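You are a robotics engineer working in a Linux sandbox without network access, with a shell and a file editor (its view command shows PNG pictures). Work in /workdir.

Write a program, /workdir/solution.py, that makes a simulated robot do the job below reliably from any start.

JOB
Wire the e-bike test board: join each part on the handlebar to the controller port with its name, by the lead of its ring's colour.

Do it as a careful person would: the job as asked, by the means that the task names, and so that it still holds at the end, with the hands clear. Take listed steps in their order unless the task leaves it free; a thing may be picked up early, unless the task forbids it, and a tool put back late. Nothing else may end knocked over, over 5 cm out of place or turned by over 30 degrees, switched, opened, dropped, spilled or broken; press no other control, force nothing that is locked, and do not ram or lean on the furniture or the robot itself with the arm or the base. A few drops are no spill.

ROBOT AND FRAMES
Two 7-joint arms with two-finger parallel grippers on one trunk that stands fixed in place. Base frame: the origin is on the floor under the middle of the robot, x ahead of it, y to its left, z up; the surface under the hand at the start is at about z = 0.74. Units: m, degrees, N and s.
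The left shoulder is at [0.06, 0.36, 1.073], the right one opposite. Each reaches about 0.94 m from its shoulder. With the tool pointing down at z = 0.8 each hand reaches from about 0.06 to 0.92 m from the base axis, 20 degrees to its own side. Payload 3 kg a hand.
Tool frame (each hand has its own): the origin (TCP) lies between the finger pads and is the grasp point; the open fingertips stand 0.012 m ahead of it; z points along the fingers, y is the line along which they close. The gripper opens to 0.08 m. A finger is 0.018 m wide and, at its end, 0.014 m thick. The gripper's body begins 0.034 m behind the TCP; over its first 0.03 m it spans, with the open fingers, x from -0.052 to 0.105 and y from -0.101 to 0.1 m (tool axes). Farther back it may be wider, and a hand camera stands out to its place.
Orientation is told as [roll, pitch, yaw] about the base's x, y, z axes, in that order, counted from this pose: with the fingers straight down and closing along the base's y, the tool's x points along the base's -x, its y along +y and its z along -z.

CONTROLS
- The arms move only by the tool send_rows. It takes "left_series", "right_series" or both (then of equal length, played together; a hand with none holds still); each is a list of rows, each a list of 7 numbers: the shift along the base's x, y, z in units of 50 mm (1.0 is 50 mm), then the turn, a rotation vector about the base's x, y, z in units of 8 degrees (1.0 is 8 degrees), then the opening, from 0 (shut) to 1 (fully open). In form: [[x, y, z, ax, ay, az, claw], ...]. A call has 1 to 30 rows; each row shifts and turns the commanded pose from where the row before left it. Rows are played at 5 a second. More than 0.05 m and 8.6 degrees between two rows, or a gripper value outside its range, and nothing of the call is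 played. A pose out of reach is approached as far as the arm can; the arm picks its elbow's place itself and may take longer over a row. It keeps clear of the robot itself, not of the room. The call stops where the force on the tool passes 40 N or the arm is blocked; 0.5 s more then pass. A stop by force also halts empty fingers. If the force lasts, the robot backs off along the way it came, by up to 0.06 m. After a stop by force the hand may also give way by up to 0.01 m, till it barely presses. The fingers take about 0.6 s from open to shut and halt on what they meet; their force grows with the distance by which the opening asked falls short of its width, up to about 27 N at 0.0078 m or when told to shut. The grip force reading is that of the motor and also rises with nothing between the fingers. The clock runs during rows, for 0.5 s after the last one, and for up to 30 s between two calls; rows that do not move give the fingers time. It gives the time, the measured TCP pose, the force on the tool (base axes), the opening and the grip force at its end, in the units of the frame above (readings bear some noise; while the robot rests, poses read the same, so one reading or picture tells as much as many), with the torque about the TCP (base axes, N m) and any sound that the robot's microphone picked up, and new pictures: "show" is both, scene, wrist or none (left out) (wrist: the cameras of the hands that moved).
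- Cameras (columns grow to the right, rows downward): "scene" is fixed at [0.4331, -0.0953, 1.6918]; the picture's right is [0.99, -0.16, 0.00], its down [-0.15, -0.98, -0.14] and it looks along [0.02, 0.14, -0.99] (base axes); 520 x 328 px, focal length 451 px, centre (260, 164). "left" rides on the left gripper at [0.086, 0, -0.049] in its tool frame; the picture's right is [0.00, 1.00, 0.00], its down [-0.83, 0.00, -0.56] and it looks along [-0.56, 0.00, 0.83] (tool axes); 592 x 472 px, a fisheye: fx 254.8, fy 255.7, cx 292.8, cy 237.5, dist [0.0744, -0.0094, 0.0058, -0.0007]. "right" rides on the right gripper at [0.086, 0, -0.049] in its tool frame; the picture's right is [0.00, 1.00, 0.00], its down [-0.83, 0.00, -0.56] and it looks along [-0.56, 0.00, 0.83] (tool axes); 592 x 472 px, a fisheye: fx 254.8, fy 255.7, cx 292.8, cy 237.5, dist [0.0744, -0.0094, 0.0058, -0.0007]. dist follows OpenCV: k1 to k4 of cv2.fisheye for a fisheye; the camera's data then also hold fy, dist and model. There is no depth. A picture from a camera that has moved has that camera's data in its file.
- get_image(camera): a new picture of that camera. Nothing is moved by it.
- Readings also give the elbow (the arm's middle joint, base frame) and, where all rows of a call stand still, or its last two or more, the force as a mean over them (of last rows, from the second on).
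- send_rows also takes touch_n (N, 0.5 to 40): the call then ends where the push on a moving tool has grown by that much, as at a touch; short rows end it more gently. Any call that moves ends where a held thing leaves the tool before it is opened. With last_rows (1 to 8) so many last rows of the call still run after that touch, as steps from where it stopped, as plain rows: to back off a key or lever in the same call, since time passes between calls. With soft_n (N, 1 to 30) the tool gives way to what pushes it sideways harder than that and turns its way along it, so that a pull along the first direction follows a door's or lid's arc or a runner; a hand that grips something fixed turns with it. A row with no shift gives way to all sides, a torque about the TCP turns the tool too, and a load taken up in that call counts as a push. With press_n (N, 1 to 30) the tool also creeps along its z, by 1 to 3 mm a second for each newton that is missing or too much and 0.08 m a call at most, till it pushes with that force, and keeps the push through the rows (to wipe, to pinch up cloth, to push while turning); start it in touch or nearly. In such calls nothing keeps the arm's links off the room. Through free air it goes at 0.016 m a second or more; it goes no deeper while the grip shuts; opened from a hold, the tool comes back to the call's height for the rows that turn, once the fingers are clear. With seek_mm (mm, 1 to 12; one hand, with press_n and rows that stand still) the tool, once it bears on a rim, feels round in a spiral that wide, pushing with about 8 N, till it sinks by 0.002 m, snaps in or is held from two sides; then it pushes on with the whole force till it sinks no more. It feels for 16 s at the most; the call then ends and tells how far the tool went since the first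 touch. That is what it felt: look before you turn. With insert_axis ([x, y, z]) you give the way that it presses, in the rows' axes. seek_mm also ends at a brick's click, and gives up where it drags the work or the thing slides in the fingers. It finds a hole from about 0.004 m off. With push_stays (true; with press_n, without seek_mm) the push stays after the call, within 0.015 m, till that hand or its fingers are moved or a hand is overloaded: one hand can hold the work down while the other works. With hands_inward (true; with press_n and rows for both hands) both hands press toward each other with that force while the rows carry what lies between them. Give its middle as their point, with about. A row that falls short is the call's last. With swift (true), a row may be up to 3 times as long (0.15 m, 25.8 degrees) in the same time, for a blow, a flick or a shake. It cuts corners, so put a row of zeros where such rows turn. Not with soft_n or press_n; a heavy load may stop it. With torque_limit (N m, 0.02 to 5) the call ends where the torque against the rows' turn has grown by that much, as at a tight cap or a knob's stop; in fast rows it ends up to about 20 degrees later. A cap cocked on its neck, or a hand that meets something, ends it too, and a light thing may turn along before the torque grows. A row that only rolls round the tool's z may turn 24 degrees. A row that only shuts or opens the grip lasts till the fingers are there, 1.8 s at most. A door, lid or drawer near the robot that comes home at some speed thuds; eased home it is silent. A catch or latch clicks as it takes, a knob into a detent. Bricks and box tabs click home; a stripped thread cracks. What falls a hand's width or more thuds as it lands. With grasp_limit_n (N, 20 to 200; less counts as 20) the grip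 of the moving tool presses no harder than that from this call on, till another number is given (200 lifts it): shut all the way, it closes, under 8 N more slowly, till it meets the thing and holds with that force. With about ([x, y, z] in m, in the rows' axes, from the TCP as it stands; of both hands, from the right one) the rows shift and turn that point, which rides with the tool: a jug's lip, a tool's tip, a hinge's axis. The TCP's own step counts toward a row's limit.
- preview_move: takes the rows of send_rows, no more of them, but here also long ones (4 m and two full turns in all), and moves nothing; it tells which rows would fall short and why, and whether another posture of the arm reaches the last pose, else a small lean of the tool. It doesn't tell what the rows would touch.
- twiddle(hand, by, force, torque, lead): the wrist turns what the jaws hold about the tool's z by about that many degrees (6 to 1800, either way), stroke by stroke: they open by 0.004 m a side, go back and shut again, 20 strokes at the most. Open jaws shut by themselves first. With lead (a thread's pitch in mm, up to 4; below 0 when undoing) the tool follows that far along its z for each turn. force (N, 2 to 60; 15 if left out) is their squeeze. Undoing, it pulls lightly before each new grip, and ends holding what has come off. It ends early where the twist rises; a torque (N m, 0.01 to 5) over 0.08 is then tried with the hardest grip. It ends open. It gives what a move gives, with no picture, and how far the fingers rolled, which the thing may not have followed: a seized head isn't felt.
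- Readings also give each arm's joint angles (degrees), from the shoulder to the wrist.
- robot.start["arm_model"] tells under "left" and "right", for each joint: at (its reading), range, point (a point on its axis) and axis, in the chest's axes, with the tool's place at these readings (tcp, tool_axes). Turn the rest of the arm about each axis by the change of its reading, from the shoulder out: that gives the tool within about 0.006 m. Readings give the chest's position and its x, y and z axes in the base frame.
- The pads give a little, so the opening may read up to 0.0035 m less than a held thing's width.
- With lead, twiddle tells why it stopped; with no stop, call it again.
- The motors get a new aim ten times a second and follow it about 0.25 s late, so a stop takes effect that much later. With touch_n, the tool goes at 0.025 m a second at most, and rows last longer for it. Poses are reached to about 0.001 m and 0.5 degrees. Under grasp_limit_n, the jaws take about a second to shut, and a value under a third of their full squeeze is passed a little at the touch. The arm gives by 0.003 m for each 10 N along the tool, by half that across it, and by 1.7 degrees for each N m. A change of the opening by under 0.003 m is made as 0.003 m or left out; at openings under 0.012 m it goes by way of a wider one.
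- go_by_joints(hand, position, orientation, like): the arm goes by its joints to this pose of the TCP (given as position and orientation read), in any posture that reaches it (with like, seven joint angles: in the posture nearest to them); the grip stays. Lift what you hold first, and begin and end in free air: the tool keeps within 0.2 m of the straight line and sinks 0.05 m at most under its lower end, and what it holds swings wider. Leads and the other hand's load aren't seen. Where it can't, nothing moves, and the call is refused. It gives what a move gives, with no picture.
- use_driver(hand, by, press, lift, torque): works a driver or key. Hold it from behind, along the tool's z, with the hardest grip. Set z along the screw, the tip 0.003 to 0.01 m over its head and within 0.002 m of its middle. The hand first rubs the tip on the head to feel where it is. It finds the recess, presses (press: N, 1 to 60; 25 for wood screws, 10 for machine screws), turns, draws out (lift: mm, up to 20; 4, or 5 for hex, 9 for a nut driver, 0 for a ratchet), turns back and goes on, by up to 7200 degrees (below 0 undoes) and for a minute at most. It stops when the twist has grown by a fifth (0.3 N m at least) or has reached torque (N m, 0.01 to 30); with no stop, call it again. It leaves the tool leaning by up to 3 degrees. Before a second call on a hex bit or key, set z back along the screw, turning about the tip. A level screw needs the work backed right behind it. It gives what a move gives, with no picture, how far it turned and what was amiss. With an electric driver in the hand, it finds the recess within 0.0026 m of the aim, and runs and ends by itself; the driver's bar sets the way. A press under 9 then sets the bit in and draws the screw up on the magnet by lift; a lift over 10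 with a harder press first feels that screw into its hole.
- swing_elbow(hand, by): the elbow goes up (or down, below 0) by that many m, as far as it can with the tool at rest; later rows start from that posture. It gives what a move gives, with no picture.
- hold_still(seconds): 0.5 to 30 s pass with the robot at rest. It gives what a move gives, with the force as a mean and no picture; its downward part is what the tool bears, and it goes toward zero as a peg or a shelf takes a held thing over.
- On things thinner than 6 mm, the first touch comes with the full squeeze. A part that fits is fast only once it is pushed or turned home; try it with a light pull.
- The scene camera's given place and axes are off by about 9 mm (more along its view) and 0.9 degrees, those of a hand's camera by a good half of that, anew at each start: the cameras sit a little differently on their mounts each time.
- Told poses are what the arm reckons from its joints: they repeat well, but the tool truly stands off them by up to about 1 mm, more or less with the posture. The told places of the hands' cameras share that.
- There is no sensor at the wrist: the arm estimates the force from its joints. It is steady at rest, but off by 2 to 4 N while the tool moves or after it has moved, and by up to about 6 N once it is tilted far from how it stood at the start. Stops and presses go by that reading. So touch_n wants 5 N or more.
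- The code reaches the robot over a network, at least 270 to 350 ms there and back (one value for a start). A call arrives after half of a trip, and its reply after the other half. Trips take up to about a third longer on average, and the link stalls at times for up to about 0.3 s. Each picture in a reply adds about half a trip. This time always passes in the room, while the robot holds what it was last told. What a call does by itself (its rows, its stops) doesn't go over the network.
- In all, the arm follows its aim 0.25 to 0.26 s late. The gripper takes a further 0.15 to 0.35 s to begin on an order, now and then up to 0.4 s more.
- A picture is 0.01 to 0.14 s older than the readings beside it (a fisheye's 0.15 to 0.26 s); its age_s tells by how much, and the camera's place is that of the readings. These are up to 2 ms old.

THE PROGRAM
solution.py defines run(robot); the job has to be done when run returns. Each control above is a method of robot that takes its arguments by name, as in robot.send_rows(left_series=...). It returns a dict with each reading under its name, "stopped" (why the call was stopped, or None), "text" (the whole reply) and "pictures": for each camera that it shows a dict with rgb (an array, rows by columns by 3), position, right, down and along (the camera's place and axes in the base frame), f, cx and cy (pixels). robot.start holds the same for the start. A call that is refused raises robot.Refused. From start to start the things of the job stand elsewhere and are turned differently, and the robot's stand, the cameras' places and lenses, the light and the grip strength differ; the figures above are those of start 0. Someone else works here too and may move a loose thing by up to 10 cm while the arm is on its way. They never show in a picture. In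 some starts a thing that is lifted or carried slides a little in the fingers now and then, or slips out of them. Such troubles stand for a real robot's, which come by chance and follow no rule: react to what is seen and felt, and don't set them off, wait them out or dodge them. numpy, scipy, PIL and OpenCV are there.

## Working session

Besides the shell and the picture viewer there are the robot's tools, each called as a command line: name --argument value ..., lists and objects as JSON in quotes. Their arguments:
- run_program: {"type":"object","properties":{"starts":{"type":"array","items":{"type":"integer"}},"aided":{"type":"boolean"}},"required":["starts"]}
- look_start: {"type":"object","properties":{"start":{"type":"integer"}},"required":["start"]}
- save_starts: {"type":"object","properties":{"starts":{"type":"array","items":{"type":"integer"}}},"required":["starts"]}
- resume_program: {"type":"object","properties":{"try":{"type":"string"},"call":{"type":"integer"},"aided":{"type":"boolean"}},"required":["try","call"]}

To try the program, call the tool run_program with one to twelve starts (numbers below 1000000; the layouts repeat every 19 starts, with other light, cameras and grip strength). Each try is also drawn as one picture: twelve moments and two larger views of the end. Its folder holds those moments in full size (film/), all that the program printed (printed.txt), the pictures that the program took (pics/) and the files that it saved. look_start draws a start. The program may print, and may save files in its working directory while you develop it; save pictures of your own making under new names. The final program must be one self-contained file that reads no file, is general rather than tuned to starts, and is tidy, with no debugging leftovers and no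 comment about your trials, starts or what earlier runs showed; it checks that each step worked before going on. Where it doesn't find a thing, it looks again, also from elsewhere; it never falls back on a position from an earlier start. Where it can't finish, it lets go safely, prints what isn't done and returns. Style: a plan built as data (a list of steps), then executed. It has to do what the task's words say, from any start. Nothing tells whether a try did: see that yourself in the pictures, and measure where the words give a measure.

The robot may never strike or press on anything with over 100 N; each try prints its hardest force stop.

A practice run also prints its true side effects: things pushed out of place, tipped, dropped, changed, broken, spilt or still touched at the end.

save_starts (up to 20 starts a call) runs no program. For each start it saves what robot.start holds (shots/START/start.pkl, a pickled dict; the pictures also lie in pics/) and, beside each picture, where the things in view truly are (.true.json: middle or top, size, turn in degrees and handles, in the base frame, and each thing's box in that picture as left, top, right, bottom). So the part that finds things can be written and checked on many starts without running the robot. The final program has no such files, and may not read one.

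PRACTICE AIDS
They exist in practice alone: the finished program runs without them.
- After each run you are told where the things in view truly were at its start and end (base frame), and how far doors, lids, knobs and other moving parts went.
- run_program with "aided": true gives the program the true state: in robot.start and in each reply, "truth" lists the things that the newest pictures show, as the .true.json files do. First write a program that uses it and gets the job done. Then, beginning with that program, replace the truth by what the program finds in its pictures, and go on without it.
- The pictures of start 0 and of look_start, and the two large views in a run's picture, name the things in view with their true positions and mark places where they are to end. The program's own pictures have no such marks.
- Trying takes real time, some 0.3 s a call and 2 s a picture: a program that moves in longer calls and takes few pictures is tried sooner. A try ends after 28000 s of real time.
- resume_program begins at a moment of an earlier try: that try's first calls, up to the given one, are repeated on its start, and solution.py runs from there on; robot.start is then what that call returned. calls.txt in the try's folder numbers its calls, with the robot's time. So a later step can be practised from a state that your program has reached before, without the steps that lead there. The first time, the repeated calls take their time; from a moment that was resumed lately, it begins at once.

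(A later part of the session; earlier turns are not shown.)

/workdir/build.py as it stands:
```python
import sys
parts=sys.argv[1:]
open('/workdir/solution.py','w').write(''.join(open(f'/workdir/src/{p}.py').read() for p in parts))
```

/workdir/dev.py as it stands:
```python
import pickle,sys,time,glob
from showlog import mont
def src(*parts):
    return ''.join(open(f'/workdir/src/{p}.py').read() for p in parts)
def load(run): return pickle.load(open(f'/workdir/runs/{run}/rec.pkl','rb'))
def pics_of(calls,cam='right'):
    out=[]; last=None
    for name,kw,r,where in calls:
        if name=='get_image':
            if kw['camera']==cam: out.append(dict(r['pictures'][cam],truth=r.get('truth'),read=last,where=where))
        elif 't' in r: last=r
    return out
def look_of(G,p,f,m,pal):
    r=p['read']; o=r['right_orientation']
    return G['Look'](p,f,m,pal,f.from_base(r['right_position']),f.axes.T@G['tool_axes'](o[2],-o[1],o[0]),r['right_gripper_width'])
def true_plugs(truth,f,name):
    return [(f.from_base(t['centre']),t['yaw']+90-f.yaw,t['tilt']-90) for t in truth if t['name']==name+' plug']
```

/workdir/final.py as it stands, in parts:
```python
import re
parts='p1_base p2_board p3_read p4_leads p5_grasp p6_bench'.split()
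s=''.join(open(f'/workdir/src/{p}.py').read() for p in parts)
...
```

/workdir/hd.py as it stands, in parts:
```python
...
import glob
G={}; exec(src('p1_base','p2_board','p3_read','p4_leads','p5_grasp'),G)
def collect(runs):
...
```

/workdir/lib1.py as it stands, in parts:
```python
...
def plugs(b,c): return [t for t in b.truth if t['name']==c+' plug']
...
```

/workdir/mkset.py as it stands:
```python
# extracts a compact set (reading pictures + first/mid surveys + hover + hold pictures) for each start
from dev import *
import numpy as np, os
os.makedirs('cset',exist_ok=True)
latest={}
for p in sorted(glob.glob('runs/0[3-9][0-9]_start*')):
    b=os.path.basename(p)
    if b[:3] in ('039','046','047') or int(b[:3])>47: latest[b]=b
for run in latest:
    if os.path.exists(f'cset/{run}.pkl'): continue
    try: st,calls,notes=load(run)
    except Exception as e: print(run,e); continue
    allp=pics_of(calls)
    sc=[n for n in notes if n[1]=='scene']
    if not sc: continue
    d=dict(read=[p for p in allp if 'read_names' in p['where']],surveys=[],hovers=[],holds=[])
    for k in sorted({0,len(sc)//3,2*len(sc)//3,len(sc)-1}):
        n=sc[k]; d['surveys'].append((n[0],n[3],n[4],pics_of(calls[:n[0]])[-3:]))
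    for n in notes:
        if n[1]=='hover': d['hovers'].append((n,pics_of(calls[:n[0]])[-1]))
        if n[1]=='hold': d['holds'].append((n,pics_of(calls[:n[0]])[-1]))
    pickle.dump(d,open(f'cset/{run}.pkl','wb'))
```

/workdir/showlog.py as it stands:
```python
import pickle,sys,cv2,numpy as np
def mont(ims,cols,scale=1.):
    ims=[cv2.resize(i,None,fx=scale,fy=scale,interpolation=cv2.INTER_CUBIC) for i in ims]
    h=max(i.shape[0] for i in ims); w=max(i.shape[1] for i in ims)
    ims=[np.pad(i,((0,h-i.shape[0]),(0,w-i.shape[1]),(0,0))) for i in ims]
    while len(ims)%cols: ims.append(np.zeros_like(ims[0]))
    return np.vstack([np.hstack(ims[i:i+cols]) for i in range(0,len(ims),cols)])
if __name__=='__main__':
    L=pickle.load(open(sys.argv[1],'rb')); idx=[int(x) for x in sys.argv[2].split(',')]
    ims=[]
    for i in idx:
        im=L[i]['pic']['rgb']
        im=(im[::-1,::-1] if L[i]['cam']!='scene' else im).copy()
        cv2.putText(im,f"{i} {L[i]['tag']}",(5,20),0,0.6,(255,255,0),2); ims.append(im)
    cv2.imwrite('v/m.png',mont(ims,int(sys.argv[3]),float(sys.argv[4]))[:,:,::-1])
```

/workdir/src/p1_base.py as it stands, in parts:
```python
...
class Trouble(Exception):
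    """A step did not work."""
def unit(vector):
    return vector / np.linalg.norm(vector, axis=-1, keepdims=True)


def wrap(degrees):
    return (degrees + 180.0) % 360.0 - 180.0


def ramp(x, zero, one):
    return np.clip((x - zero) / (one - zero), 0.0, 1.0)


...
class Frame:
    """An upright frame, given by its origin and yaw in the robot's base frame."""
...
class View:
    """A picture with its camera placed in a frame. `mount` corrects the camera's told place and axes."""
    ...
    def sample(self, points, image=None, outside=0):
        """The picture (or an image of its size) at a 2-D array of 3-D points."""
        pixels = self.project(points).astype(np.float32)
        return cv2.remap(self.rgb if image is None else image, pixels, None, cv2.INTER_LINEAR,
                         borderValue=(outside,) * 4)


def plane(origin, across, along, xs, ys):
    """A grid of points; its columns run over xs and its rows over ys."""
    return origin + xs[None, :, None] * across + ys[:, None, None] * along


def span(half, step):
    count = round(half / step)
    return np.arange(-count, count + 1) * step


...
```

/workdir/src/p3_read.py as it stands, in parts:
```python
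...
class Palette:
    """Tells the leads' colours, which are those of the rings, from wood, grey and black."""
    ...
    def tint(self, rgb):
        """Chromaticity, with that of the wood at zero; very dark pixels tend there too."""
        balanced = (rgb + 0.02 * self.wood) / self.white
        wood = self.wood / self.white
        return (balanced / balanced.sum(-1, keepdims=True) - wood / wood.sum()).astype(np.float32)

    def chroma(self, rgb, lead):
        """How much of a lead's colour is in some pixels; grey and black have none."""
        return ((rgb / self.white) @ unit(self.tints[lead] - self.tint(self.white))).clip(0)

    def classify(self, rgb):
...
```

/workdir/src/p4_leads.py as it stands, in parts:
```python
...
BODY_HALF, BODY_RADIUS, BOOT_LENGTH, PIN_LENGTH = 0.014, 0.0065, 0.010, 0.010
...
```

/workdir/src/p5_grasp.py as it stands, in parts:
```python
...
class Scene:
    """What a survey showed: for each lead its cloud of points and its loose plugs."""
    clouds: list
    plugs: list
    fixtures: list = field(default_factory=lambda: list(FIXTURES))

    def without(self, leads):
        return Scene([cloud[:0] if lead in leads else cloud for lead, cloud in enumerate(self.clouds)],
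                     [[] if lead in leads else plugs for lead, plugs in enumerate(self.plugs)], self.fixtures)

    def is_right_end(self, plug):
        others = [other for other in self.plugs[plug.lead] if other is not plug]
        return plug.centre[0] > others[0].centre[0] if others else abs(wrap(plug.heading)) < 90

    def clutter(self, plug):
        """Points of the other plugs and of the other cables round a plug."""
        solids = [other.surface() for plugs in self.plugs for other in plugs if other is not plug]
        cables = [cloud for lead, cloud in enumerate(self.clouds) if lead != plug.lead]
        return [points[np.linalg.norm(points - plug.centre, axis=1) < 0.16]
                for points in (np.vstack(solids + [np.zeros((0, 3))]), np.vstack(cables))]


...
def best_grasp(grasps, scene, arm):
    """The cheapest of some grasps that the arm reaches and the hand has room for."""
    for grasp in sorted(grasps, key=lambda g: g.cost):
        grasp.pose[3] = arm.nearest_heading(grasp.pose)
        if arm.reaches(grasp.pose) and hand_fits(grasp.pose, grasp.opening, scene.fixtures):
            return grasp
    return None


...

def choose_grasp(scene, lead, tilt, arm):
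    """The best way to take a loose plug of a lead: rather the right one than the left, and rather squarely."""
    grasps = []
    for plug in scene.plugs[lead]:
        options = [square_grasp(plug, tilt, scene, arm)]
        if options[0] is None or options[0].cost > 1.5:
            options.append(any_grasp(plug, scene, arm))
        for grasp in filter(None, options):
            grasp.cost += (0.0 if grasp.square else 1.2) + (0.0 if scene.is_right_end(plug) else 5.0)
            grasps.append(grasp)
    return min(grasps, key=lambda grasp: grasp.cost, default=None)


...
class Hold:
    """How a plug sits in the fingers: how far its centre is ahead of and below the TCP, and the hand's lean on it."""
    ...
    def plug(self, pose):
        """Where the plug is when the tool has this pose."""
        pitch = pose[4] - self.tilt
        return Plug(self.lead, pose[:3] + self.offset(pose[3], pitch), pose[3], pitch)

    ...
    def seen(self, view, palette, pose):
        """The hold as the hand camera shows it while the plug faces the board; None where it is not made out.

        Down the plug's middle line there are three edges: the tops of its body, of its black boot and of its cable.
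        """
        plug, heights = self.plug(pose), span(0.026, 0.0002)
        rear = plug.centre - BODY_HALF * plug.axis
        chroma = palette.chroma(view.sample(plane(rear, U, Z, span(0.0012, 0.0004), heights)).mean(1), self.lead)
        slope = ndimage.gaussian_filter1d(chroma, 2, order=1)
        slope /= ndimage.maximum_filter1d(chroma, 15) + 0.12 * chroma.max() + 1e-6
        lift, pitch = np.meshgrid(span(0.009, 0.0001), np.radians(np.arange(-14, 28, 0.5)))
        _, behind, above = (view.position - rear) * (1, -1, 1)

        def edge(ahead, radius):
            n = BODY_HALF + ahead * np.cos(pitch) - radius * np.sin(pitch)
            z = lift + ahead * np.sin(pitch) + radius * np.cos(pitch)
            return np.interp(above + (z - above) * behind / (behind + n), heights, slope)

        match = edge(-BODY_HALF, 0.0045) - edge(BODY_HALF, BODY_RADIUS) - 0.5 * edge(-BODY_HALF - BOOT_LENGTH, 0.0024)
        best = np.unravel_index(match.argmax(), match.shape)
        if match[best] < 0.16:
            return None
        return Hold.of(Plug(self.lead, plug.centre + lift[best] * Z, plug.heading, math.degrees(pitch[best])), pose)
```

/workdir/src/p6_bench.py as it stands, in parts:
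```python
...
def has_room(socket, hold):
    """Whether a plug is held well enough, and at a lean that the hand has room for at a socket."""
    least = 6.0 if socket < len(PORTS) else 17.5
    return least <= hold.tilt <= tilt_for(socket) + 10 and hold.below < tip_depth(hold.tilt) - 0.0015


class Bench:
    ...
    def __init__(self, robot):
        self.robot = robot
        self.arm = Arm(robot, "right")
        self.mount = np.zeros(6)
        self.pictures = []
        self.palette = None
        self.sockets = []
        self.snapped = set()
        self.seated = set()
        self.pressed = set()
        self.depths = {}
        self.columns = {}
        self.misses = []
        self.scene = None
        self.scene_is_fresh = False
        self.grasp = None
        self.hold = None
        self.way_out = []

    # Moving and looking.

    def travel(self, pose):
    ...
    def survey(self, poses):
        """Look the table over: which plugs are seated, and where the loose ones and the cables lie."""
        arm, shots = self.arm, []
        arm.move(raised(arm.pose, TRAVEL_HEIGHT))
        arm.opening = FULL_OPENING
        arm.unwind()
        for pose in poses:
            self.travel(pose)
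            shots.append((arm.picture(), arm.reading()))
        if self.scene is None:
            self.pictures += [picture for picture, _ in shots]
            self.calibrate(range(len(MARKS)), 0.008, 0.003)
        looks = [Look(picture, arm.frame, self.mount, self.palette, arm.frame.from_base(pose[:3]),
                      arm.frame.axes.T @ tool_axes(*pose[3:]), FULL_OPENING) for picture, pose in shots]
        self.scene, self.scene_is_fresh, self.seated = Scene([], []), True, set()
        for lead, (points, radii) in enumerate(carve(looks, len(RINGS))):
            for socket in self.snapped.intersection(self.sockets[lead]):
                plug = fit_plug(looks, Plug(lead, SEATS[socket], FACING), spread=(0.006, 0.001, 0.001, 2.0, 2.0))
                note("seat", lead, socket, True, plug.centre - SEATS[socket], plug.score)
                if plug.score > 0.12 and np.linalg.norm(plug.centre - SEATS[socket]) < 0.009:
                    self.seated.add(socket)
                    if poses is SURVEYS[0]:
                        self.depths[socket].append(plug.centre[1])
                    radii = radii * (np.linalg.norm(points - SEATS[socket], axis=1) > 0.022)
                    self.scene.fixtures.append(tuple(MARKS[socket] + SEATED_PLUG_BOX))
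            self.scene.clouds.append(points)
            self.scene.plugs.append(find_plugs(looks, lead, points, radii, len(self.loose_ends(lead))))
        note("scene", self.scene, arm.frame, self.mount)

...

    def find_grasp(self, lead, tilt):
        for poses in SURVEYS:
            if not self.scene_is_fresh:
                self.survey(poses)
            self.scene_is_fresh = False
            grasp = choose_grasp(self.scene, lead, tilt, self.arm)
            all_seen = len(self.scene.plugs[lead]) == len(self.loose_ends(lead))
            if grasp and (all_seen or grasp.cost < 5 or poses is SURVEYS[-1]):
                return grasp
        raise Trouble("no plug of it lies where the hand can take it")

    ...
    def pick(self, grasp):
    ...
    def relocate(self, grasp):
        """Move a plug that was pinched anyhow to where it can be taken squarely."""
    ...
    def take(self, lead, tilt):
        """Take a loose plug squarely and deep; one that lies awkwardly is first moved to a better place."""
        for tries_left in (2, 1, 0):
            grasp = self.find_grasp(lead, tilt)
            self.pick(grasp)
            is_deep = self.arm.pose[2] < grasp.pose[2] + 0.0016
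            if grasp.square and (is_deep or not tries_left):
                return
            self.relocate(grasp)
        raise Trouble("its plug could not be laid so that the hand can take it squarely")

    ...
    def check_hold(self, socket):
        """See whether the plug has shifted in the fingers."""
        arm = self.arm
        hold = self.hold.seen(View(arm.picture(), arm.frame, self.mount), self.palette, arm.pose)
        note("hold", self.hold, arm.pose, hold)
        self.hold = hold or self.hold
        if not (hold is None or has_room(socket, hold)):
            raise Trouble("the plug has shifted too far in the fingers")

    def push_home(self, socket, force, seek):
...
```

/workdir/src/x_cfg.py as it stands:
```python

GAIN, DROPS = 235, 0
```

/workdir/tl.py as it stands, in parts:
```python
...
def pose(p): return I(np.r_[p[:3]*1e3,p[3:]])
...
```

```bash
cd /workdir; cat hd.py t_hold2.py | head -70; python mkset.py; cat > ex9.py <<'E'
from dev import *
import numpy as np, os, cv2
G={}; exec(src('p1_base','p2_board','p3_read','p4_leads','p5_grasp'),G); globals().update({k:v for k,v in G.items() if k[:2]!='__'})
ims=[]
for run,idx in [('055_start307',141),('055_start307',441),('047_start221',251),('047_start221',275),('055_start218',None)]:
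    d=pickle.load(open(f'cset/{run}.pkl','rb')); i,fr,m,_=d['surveys'][0]; f=Frame(*fr)
    pal=Palette([View(p,f,m) for p in d['read']])
    n,p=[h for h in d['holds'] if h[0][0]==idx or (idx is None and h[0][2]['lead']==3)][0]
    h=Hold(**n[2]); v=View(p,f,m); plug=h.plug(n[3]); rear=plug.centre-BODY_HALF*plug.axis; heights=span(0.026,0.0002)
    img=v.sample(plane(rear,U,Z,span(0.02,0.0002),heights))[::-1].copy()
    ch=pal.chroma(v.sample(plane(rear,U,Z,span(0.0012,0.0004),heights)).mean(1),h.lead)[::-1]
    pl=np.full((len(ch),120,3),255,np.uint8); cv2.polylines(pl,[np.c_[ch/ch.max()*110,np.arange(len(ch))].astype(np.int32)],False,(0,0,0))
    ims.append(np.hstack([img,pl]))
cv2.imwrite('v/m.png',mont(ims,5,1.1)[:,:,::-1])
E
python ex9.py
```

```text
from tl import *
import glob
G={}; exec(src('p1_base','p2_board','p3_read','p4_leads','p5_grasp'),G)
def collect(runs):
    out=[]
    for run in runs:
        run=run.replace('runs/','')
        st,calls,notes=load(run)
        fr=[n for n in notes if n[1]=='scene']; f=G['Frame'](*fr[-1][3]); m=fr[-1][4]
        pics=[c[2]['pictures']['right'] for c in calls if c[0]=='get_image' and 'read_names' in c[3]]
        pal=G['Palette']([G['View'](p,f,m) for p in pics])
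        lead=None
        for n in notes:
            i,k=n[:2]
            if k=='step': lead=n[2][2]; sock=n[2][1][0] if n[2][1] else None
            if k=='hold':
                h,p=n[2:4]; c=calls[i-1][2]
                r=next(c2[2] for c2 in calls[:i][::-1] if 't' in c2[2])
                ts=true_plugs(c['truth'],f,names[lead]); t=min(ts,key=lambda t:np.linalg.norm(t[0]-p[:3]))
                out.append(dict(run=run,i=i,lead=lead,socket=sock,hold=h,pose=p,true=t,pic=dict(c['pictures']['right'],read=r,truth=c['truth']),frame=(f.origin,f.yaw),mount=m,pal=vars(pal)))
    return out
def look(d,G=G):
    pal=G['Palette'].__new__(G['Palette']); vars(pal).update(d['pal'])
    return look_of(G,d['pic'],G['Frame'](*d['frame']),d['mount'],pal)
if __name__=='__main__':
    D=collect(sorted(sum([glob.glob('runs/'+a+'_*') for a in sys.argv[1:]],[]))); pickle.dump(D,open('holds.pkl','wb')); print(len(D))
from hd import *
globals().update({k:v for k,v in G.items() if not k.startswith('__')})
D=pickle.load(open('holds.pkl','rb')); R=[]
for d in D:
    if d['socket']>=5 and d['run'][:3] in ('017','027'): continue
    pal=Palette.__new__(Palette); vars(pal).update(d['pal'])
    V=View(d['pic'],Frame(*d['frame']),d['mount']); h=Hold(**d['hold']).seen(V,pal,d['pose']); t=d['true']
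    if h is None: print('none',d['run'],d['i'],t[2]); continue
    P=h.plug(d['pose']); R.append((d['run'],d['i'],d['socket'],(P.centre[2]-t[0][2])*1e3,P.pitch-t[2],t[2]))
A=np.array([r[2:] for r in R])
for m in (A[:,0]<5,A[:,0]>=5):
    if m.any(): print(m.sum(),np.percentile(A[m,1],[2,16,50,84,98]),np.percentile(A[m,2],[2,16,50,84,98]))
for r in R:
    if abs(r[3])>1.7 or abs(r[4])>2: print(r[:3],F(r[3:]))
```

View /workdir/v/m.png

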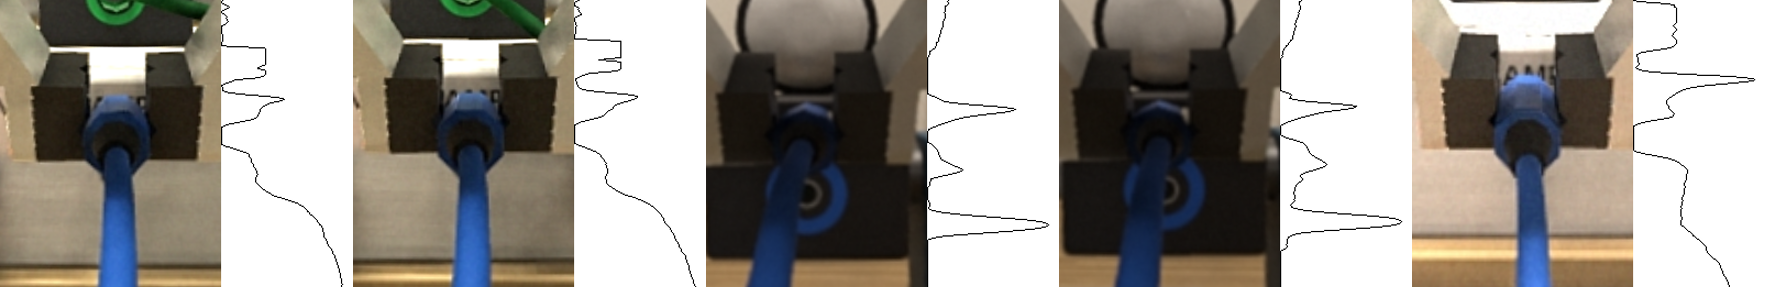

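```bash
cd /workdir; python - <<'E'
def sub(f,a,b):
    s=open(f'src/{f}.py').read(); assert s.count(a)==1,(f,a); open(f'src/{f}.py','w').write(s.replace(a,b))
sub('p3_read','''grey and black have none."""
        return ((rgb / self.white) @ unit(self.tints[lead] - self.tint(self.white))).clip(0)
''','''grey, black and glaring white have none."""
        amount = (rgb / self.white) @ unit(self.tints[lead] - self.tint(self.white))
        return amount.clip(0) * ramp(rgb.min(-1), 210, 170)
''')
E
python hd.py 039 046 047 055; cat > t_hold3.py <<'E'
from hd import *
D=pickle.load(open('holds.pkl','rb'))
S=src('p1_base','p2_board','p3_read','p4_leads','p5_grasp')
for a,b in [(0,0),(0.004,0),(0.008,0),(0.004,15),(0.008,25),(0.012,40)]:
    H={}; exec(S.replace("best = np.unravel_index(match.argmax(), match.shape)",f"best = np.unravel_index((match-{a}*abs(np.degrees(pitch))-{b}*abs(lift)).argmax(), match.shape)"),H)
    R=[]; none=0
    for d in D:
        pal=H['Palette'].__new__(H['Palette']); vars(pal).update(d['pal'])
        h=H['Hold'](**d['hold']).seen(H['View'](d['pic'],H['Frame'](*d['frame']),d['mount']),pal,d['pose']); t=d['true']
        if h is None: none+=1; continue
        P=h.plug(d['pose']); R.append((d['run'][-3:],d['i'],(P.centre[2]-t[0][2])*1e3,min(P.pitch-t[2],P.pitch+t[2],key=abs),t[2]))
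    A=np.array([r[2:] for r in R]); print(a,b,'none',none,np.abs(A[:,:2]).mean(0).round(2),[(r[0],r[1],*[round(float(x)) for x in r[2:]]) for r in R if abs(r[2])>2.5 or abs(r[3])>4])
print(np.percentile(abs(A[:,2]),[50,90,99,100]))
E
python t_hold3.py
```

```text
382
0 0 none 0 [0.6 0.5] [('221', 251, -5, 20, 1)]
0.004 0 none 0 [0.6 0.4] []
0.008 0 none 0 [0.6 0.4] []
0.004 15 none 0 [0.6 0.4] []
0.008 25 none 0 [0.6 0.4] []
0.012 40 none 4 [0.6 0.4] []
[0. 3. 7. 9.]
```

```bash
cd /workdir; python - <<'E'
def sub(f,a,b):
    s=open(f'src/{f}.py').read(); assert s.count(a)==1,(f,a); open(f'src/{f}.py','w').write(s.replace(a,b))
sub('p5_grasp','''        best = np.unravel_index(match.argmax(), match.shape)
''','''        best = np.unravel_index(np.argmax(match - 0.25 * abs(pitch)), match.shape)
''')
sub('p5_grasp','''    """What a survey showed: for each lead its cloud of points and its loose plugs."""
    clouds: list
    plugs: list
    fixtures''','''    """What a survey showed: for each lead its cloud of points and its loose plugs. Also the grasps that failed."""
    clouds: list
    plugs: list
    failed: list
    fixtures''')
sub('p5_grasp','''                     [[] if lead in leads else plugs for lead, plugs in enumerate(self.plugs)], self.fixtures)
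''','''                     [[] if lead in leads else plugs for lead, plugs in enumerate(self.plugs)],
                     self.failed, self.fixtures)

    def cost_of_repeating(self, pose):
        """Grows with each failed grasp that was much like this one."""
        return 1.5 * sum(math.exp(-(np.linalg.norm(other.pose[:3] - pose[:3]) / 0.005) ** 2
                                  - (wrap(other.pose[3] - pose[3]) / 15) ** 2) for other in self.failed)
''')
sub('p5_grasp','''    for grasp in sorted(grasps, key=lambda g: g.cost):
''','''    for grasp in grasps:
        grasp.cost += scene.cost_of_repeating(grasp.pose)
    for grasp in sorted(grasps, key=lambda g: g.cost):
''')
sub('p5_grasp','''def choose_grasp(scene, lead, tilt, arm):
    """The best way to take a loose plug of a lead: rather the right one than the left, and rather squarely."""
''','''def choose_grasp(scene, lead, tilt, arm, tolerance=1.5):
    """The best way to take a loose plug: rather the lead's right one, and squarely if that costs up to `tolerance`."""
''')
sub('p5_grasp','options[0].cost > 1.5:','options[0].cost > tolerance:')
sub('p6_bench','''        self.grasp = None
        self.hold = None
        self.way_out = []
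''','''        self.grasp = None
        self.failed_grasps = []
        self.hold = None
        self.shifted_at = []
        self.way_out = []
''')
sub('p6_bench','Scene([], []), True','Scene([], [], self.failed_grasps), True')
sub('p6_bench','def find_grasp(self, lead, tilt):','def find_grasp(self, lead, tilt, tolerance):')
sub('p6_bench','grasp = choose_grasp(self.scene, lead, tilt, self.arm)','grasp = choose_grasp(self.scene, lead, tilt, self.arm, tolerance)')
sub('p6_bench','''        for tries_left in (2, 1, 0):
            grasp = self.find_grasp(lead, tilt)
            self.pick(grasp)
            is_deep = self.arm.pose[2] < grasp.pose[2] + 0.0016
            if grasp.square and (is_deep or not tries_left):
                return
            self.relocate(grasp)
''','''        for tolerance, shallowest in ((1.5, 0.0016), (2.5, 0.0016), (4.5, 0.005)):
            grasp = self.find_grasp(lead, tilt, tolerance)
            try:
                self.pick(grasp)
                if grasp.square and self.arm.pose[2] < grasp.pose[2] + shallowest:
                    return
                self.relocate(grasp)
            except Trouble:
                self.failed_grasps.append(grasp)
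                raise
''')
sub('p6_bench','''        """See whether the plug has shifted in the fingers."""
''','''        """See whether the plug has shifted in the fingers. Where it seems so for the third time, feeling decides."""
''')
sub('p6_bench','''        self.hold = hold or self.hold
        if not (hold is None or has_room(socket, hold)):
            raise Trouble("the plug has shifted too far in the fingers")
''','''        if hold and has_room(socket, hold):
            self.hold = hold
        elif hold and self.shifted_at.count(socket) < 2:
            self.hold = hold
            self.shifted_at.append(socket)
            raise Trouble("the plug has shifted too far in the fingers")
''')
E
grep -n "Scene(" *.py src/p*.py | grep -v solution; cat runs/047_start217/printed.txt; python tl.py 047_start217 | grep -B3 -A3 'send/pick' | cut -c1-170 | head -50
```

```text
e1.py:112:        self.scene, self.scene_is_fresh, self.seated = Scene([], []), True, set()
t_grasp.py:13:    sc=Scene([np.zeros((0,3))]*5,pl); out=[]
t_plan.py:12:    cl=carve(looks,5); b.scene=Scene([x[0] for x in cl],[find_plugs(looks,k,*cl[k],2) for k in range(5)])
src/p5_grasp.py:74:        return Scene([cloud[:0] if lead in leads else cloud for lead, cloud in enumerate(self.clouds)],
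src/p6_bench.py:170:        self.scene, self.scene_is_fresh, self.seated = Scene([], [], self.failed_grasps), True, set()
Setback with the yellow lead (take): a finger came down on something.
Setback with the yellow lead (take): a finger came down on something.
All five leads are wired.
real s 1792 cpu 106 sim 967.0
    #91 t217 send/set_down (159,-137,28,10,-0,-0) F(-0,1,-1) w11.8  the force on the tool changed by as much as  
  #101 sv 21222  found (165,-140,6,15,0)0.88 true (165,-140,7,14,0)
  #103 hover pinch (170,-139,18,15,0) o18 c13.4 fit (166,-141,6,14,-0)0.94 true (165,-140,7,14,0)
    #104 t249 send/pick (170,-140,25,14,0,0) F(-0,0,-2) w17.9  the force on the tool changed by as much as  
  #114 sv 21222  
#114 t264 take (1, 28.0) yellow
  #116 hover pinch (170,-139,18,14,0) o18 c13.2 fit (166,-141,6,14,-0)0.93 true (165,-140,7,14,0)
    #116 t280 send/pick (171,-141,26,14,-0,-0) F(-1,-0,-1) w17.6  the force on the tool changed by as much as  
  #126 sv 21222  
#126 t294 take (0, 20.0) orange
  #128 hover sq (323,-145,16,-2,20) o22 c0.0 fit (329,-146,6,-3,-1)0.73 true (329,-146,7,-3,0)
--
#147 t355 take (0, 28.0) orange
  #155 sv 11222  found (214,-129,6,9,0)0.84 true (213,-129,7,9,0)
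  #157 hover pinch (214,-129,13,57,0) o40 c2.7 fit (215,-129,6,10,-0)0.93 true (213,-129,7,9,0)
    #158 t383 send/pick (214,-129,16,57,0,0) F(-2,1,0) w39.9  the force on the tool changed by as much as  
  #172 sv 11222  found (191,-160,6,11,0)0.84 true (191,-160,6,12,0)
  #174 hover sq (186,-162,16,11,28) o22 c0.0 fit (192,-162,6,12,-1)0.90 true (191,-160,6,12,0)
  #181 hold (6.9,9.5,p0) seen (10.0,p0) true (-0.6,6.5,9.9) p0
```

```bash
cd /workdir; python build.py p1_base p2_board p3_read p4_leads p5_grasp p6_bench x_cfg x_fault dev_rec; python -c "import solution"; awk 'length>120' src/p[1-6]*.py
cat > verify.py <<'E'
# checks the true end state that a run's records hold (aided runs) or text pasted on stdin
import sys,re,numpy as np
R=dict(orange=(0.465,0.218),yellow=(0.532,0.150),green=(0.599,0.083),blue=(0.667,0.016),red=(0.734,-0.051))
E
ls runs/055_start218
```

```text
calls.txt
film
film.png
pics
printed.txt
rec.pkl
solution.py
```

run_program --starts '[303,307]' --aided true

```text
start 303: the program ran to its end; ended at 1021 s after 439 calls; force stops 0; side effects: none; picture: runs/056_start303/film.png
truly, at the start (base frame, m): orange lead middle [0.544, -0.14, 0.743]; orange plug middle [0.42, -0.013, 0.746], turned 44.0 degrees; orange plug middle [0.669, -0.267, 0.746], turned -136.0 degrees; yellow lead middle [0.62, -0.066, 0.743]; yellow plug middle [0.494, 0.06, 0.746], turned 42.0 degrees; yellow plug middle [0.745, -0.191, 0.746], turned -135.0 degrees; green lead middle [0.467, -0.099, 0.743]; green plug middle [0.34, 0.026, 0.746], turned 45.0 degrees; green plug middle [0.593, -0.224, 0.746], turned -135.0 degrees; blue lead middle [0.508, -0.06, 0.743]; blue plug middle [0.384, 0.066, 0.746], turned 45.0 degrees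; blue plug middle [0.633, -0.187, 0.746], turned -135.0 degrees; red lead middle [0.577, 0.0, 0.743]; red plug middle [0.449, 0.123, 0.746], turned 46.0 degrees; red plug middle [0.704, -0.124, 0.746], turned -134.0 degrees
truly, at the end (base frame, m): orange lead middle [0.477, 0.05, 0.8]; orange plug middle [0.5, 0.182, 0.835], turned -45.0 degrees; orange plug middle [0.57, 0.039, 0.78], turned -45.0 degrees; yellow lead middle [0.506, 0.014, 0.799]; yellow plug middle [0.568, 0.115, 0.835], turned -45.0 degrees; yellow plug middle [0.541, 0.068, 0.78], turned -45.0 degrees; green lead middle [0.608, -0.073, 0.798]; green plug middle [0.635, 0.048, 0.835], turned -45.0 degrees; green plug middle [0.655, -0.045, 0.78], turned -45.0 degrees; blue lead middle [0.592, -0.074, 0.791]; blue plug middle [0.598, 0.011, 0.78], turned -45.0 degrees; blue plug middle [0.702, -0.019, 0.835], turned -44.0 degrees; red lead middle [0.642, -0.116, 0.788]; red plug middle [0.769, -0.086, 0.835], turned -45.0 degrees; red plug middle [0.626, -0.017, 0.78], turned -45.0 degrees
Setback with the blue lead (plug_in): the plug has shifted too far in the fingers.
All five leads are wired.
real s 2370 cpu 85 sim 1020.7

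start 307: the program ran to its end; ended at 804 s after 350 calls; force stops 0; side effects: none; picture: runs/056_start307/film.png
truly, at the start (base frame, m): orange lead middle [0.577, -0.081, 0.743]; orange plug middle [0.448, 0.042, 0.746], turned 46.0 degrees; orange plug middle [0.705, -0.204, 0.746], turned -134.0 degrees; yellow lead middle [0.633, 0.019, 0.743]; yellow plug middle [0.511, 0.149, 0.746], turned 43.0 degrees; yellow plug middle [0.755, -0.11, 0.746], turned -137.0 degrees; green lead middle [0.509, -0.049, 0.743]; green plug middle [0.381, 0.074, 0.746], turned 46.0 degrees; green plug middle [0.637, -0.172, 0.746], turned -134.0 degrees; blue lead middle [0.53, -0.009, 0.743]; blue plug middle [0.406, 0.119, 0.746], turned 44.0 degrees; blue plug middle [0.654, -0.137, 0.746], turned -136.0 degrees; red lead middle [0.68, -0.077, 0.743]; red plug middle [0.586, 0.074, 0.747], turned 34.0 degrees; red plug middle [0.776, -0.228, 0.746], turned -146.0 degrees
truly, at the end (base frame, m): orange lead middle [0.51, 0.086, 0.801]; orange plug middle [0.536, 0.218, 0.835], turned -45.0 degrees; orange plug middle [0.605, 0.075, 0.78], turned -45.0 degrees; yellow lead middle [0.539, 0.051, 0.798]; yellow plug middle [0.603, 0.15, 0.835], turned -45.0 degrees; yellow plug middle [0.577, 0.103, 0.78], turned -45.0 degrees; green lead middle [0.654, -0.039, 0.797]; green plug middle [0.67, 0.083, 0.835], turned -45.0 degrees; green plug middle [0.69, -0.01, 0.78], turned -45.0 degrees; blue lead middle [0.631, -0.039, 0.786]; blue plug middle [0.737, 0.016, 0.835], turned -45.0 degrees; blue plug middle [0.633, 0.046, 0.78], turned -45.0 degrees; red lead middle [0.676, -0.082, 0.793]; red plug middle [0.805, -0.051, 0.835], turned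 -45.0 degrees; red plug middle [0.662, 0.018, 0.78], turned -45.0 degrees
All five leads are wired.
real s 1789 cpu 70 sim 803.4
```

```bash
cd /workdir; printf '\nGAIN, DROPS = 0, 3\n' > src/x_cfg.py; python build.py p1_base p2_board p3_read p4_leads p5_grasp p6_bench x_cfg x_fault dev_rec; python -c "import solution"; cp -r src src_bak5; python tl.py 056_start303 | grep -A6 'blue' | grep 'hold' | cut -c1-200
```

```text
  #234 hold (6.0,9.2,p0) seen (12.7,p8) true (0.1,6.7,11.3) p9
  #269 hold (6.2,9.2,p0) seen (9.4,p0) true (0.8,7.1,8.7) p0
  #294 hold (6.0,9.3,p0) seen (9.0,p-0) true (0.4,6.8,9.4) p-1
```

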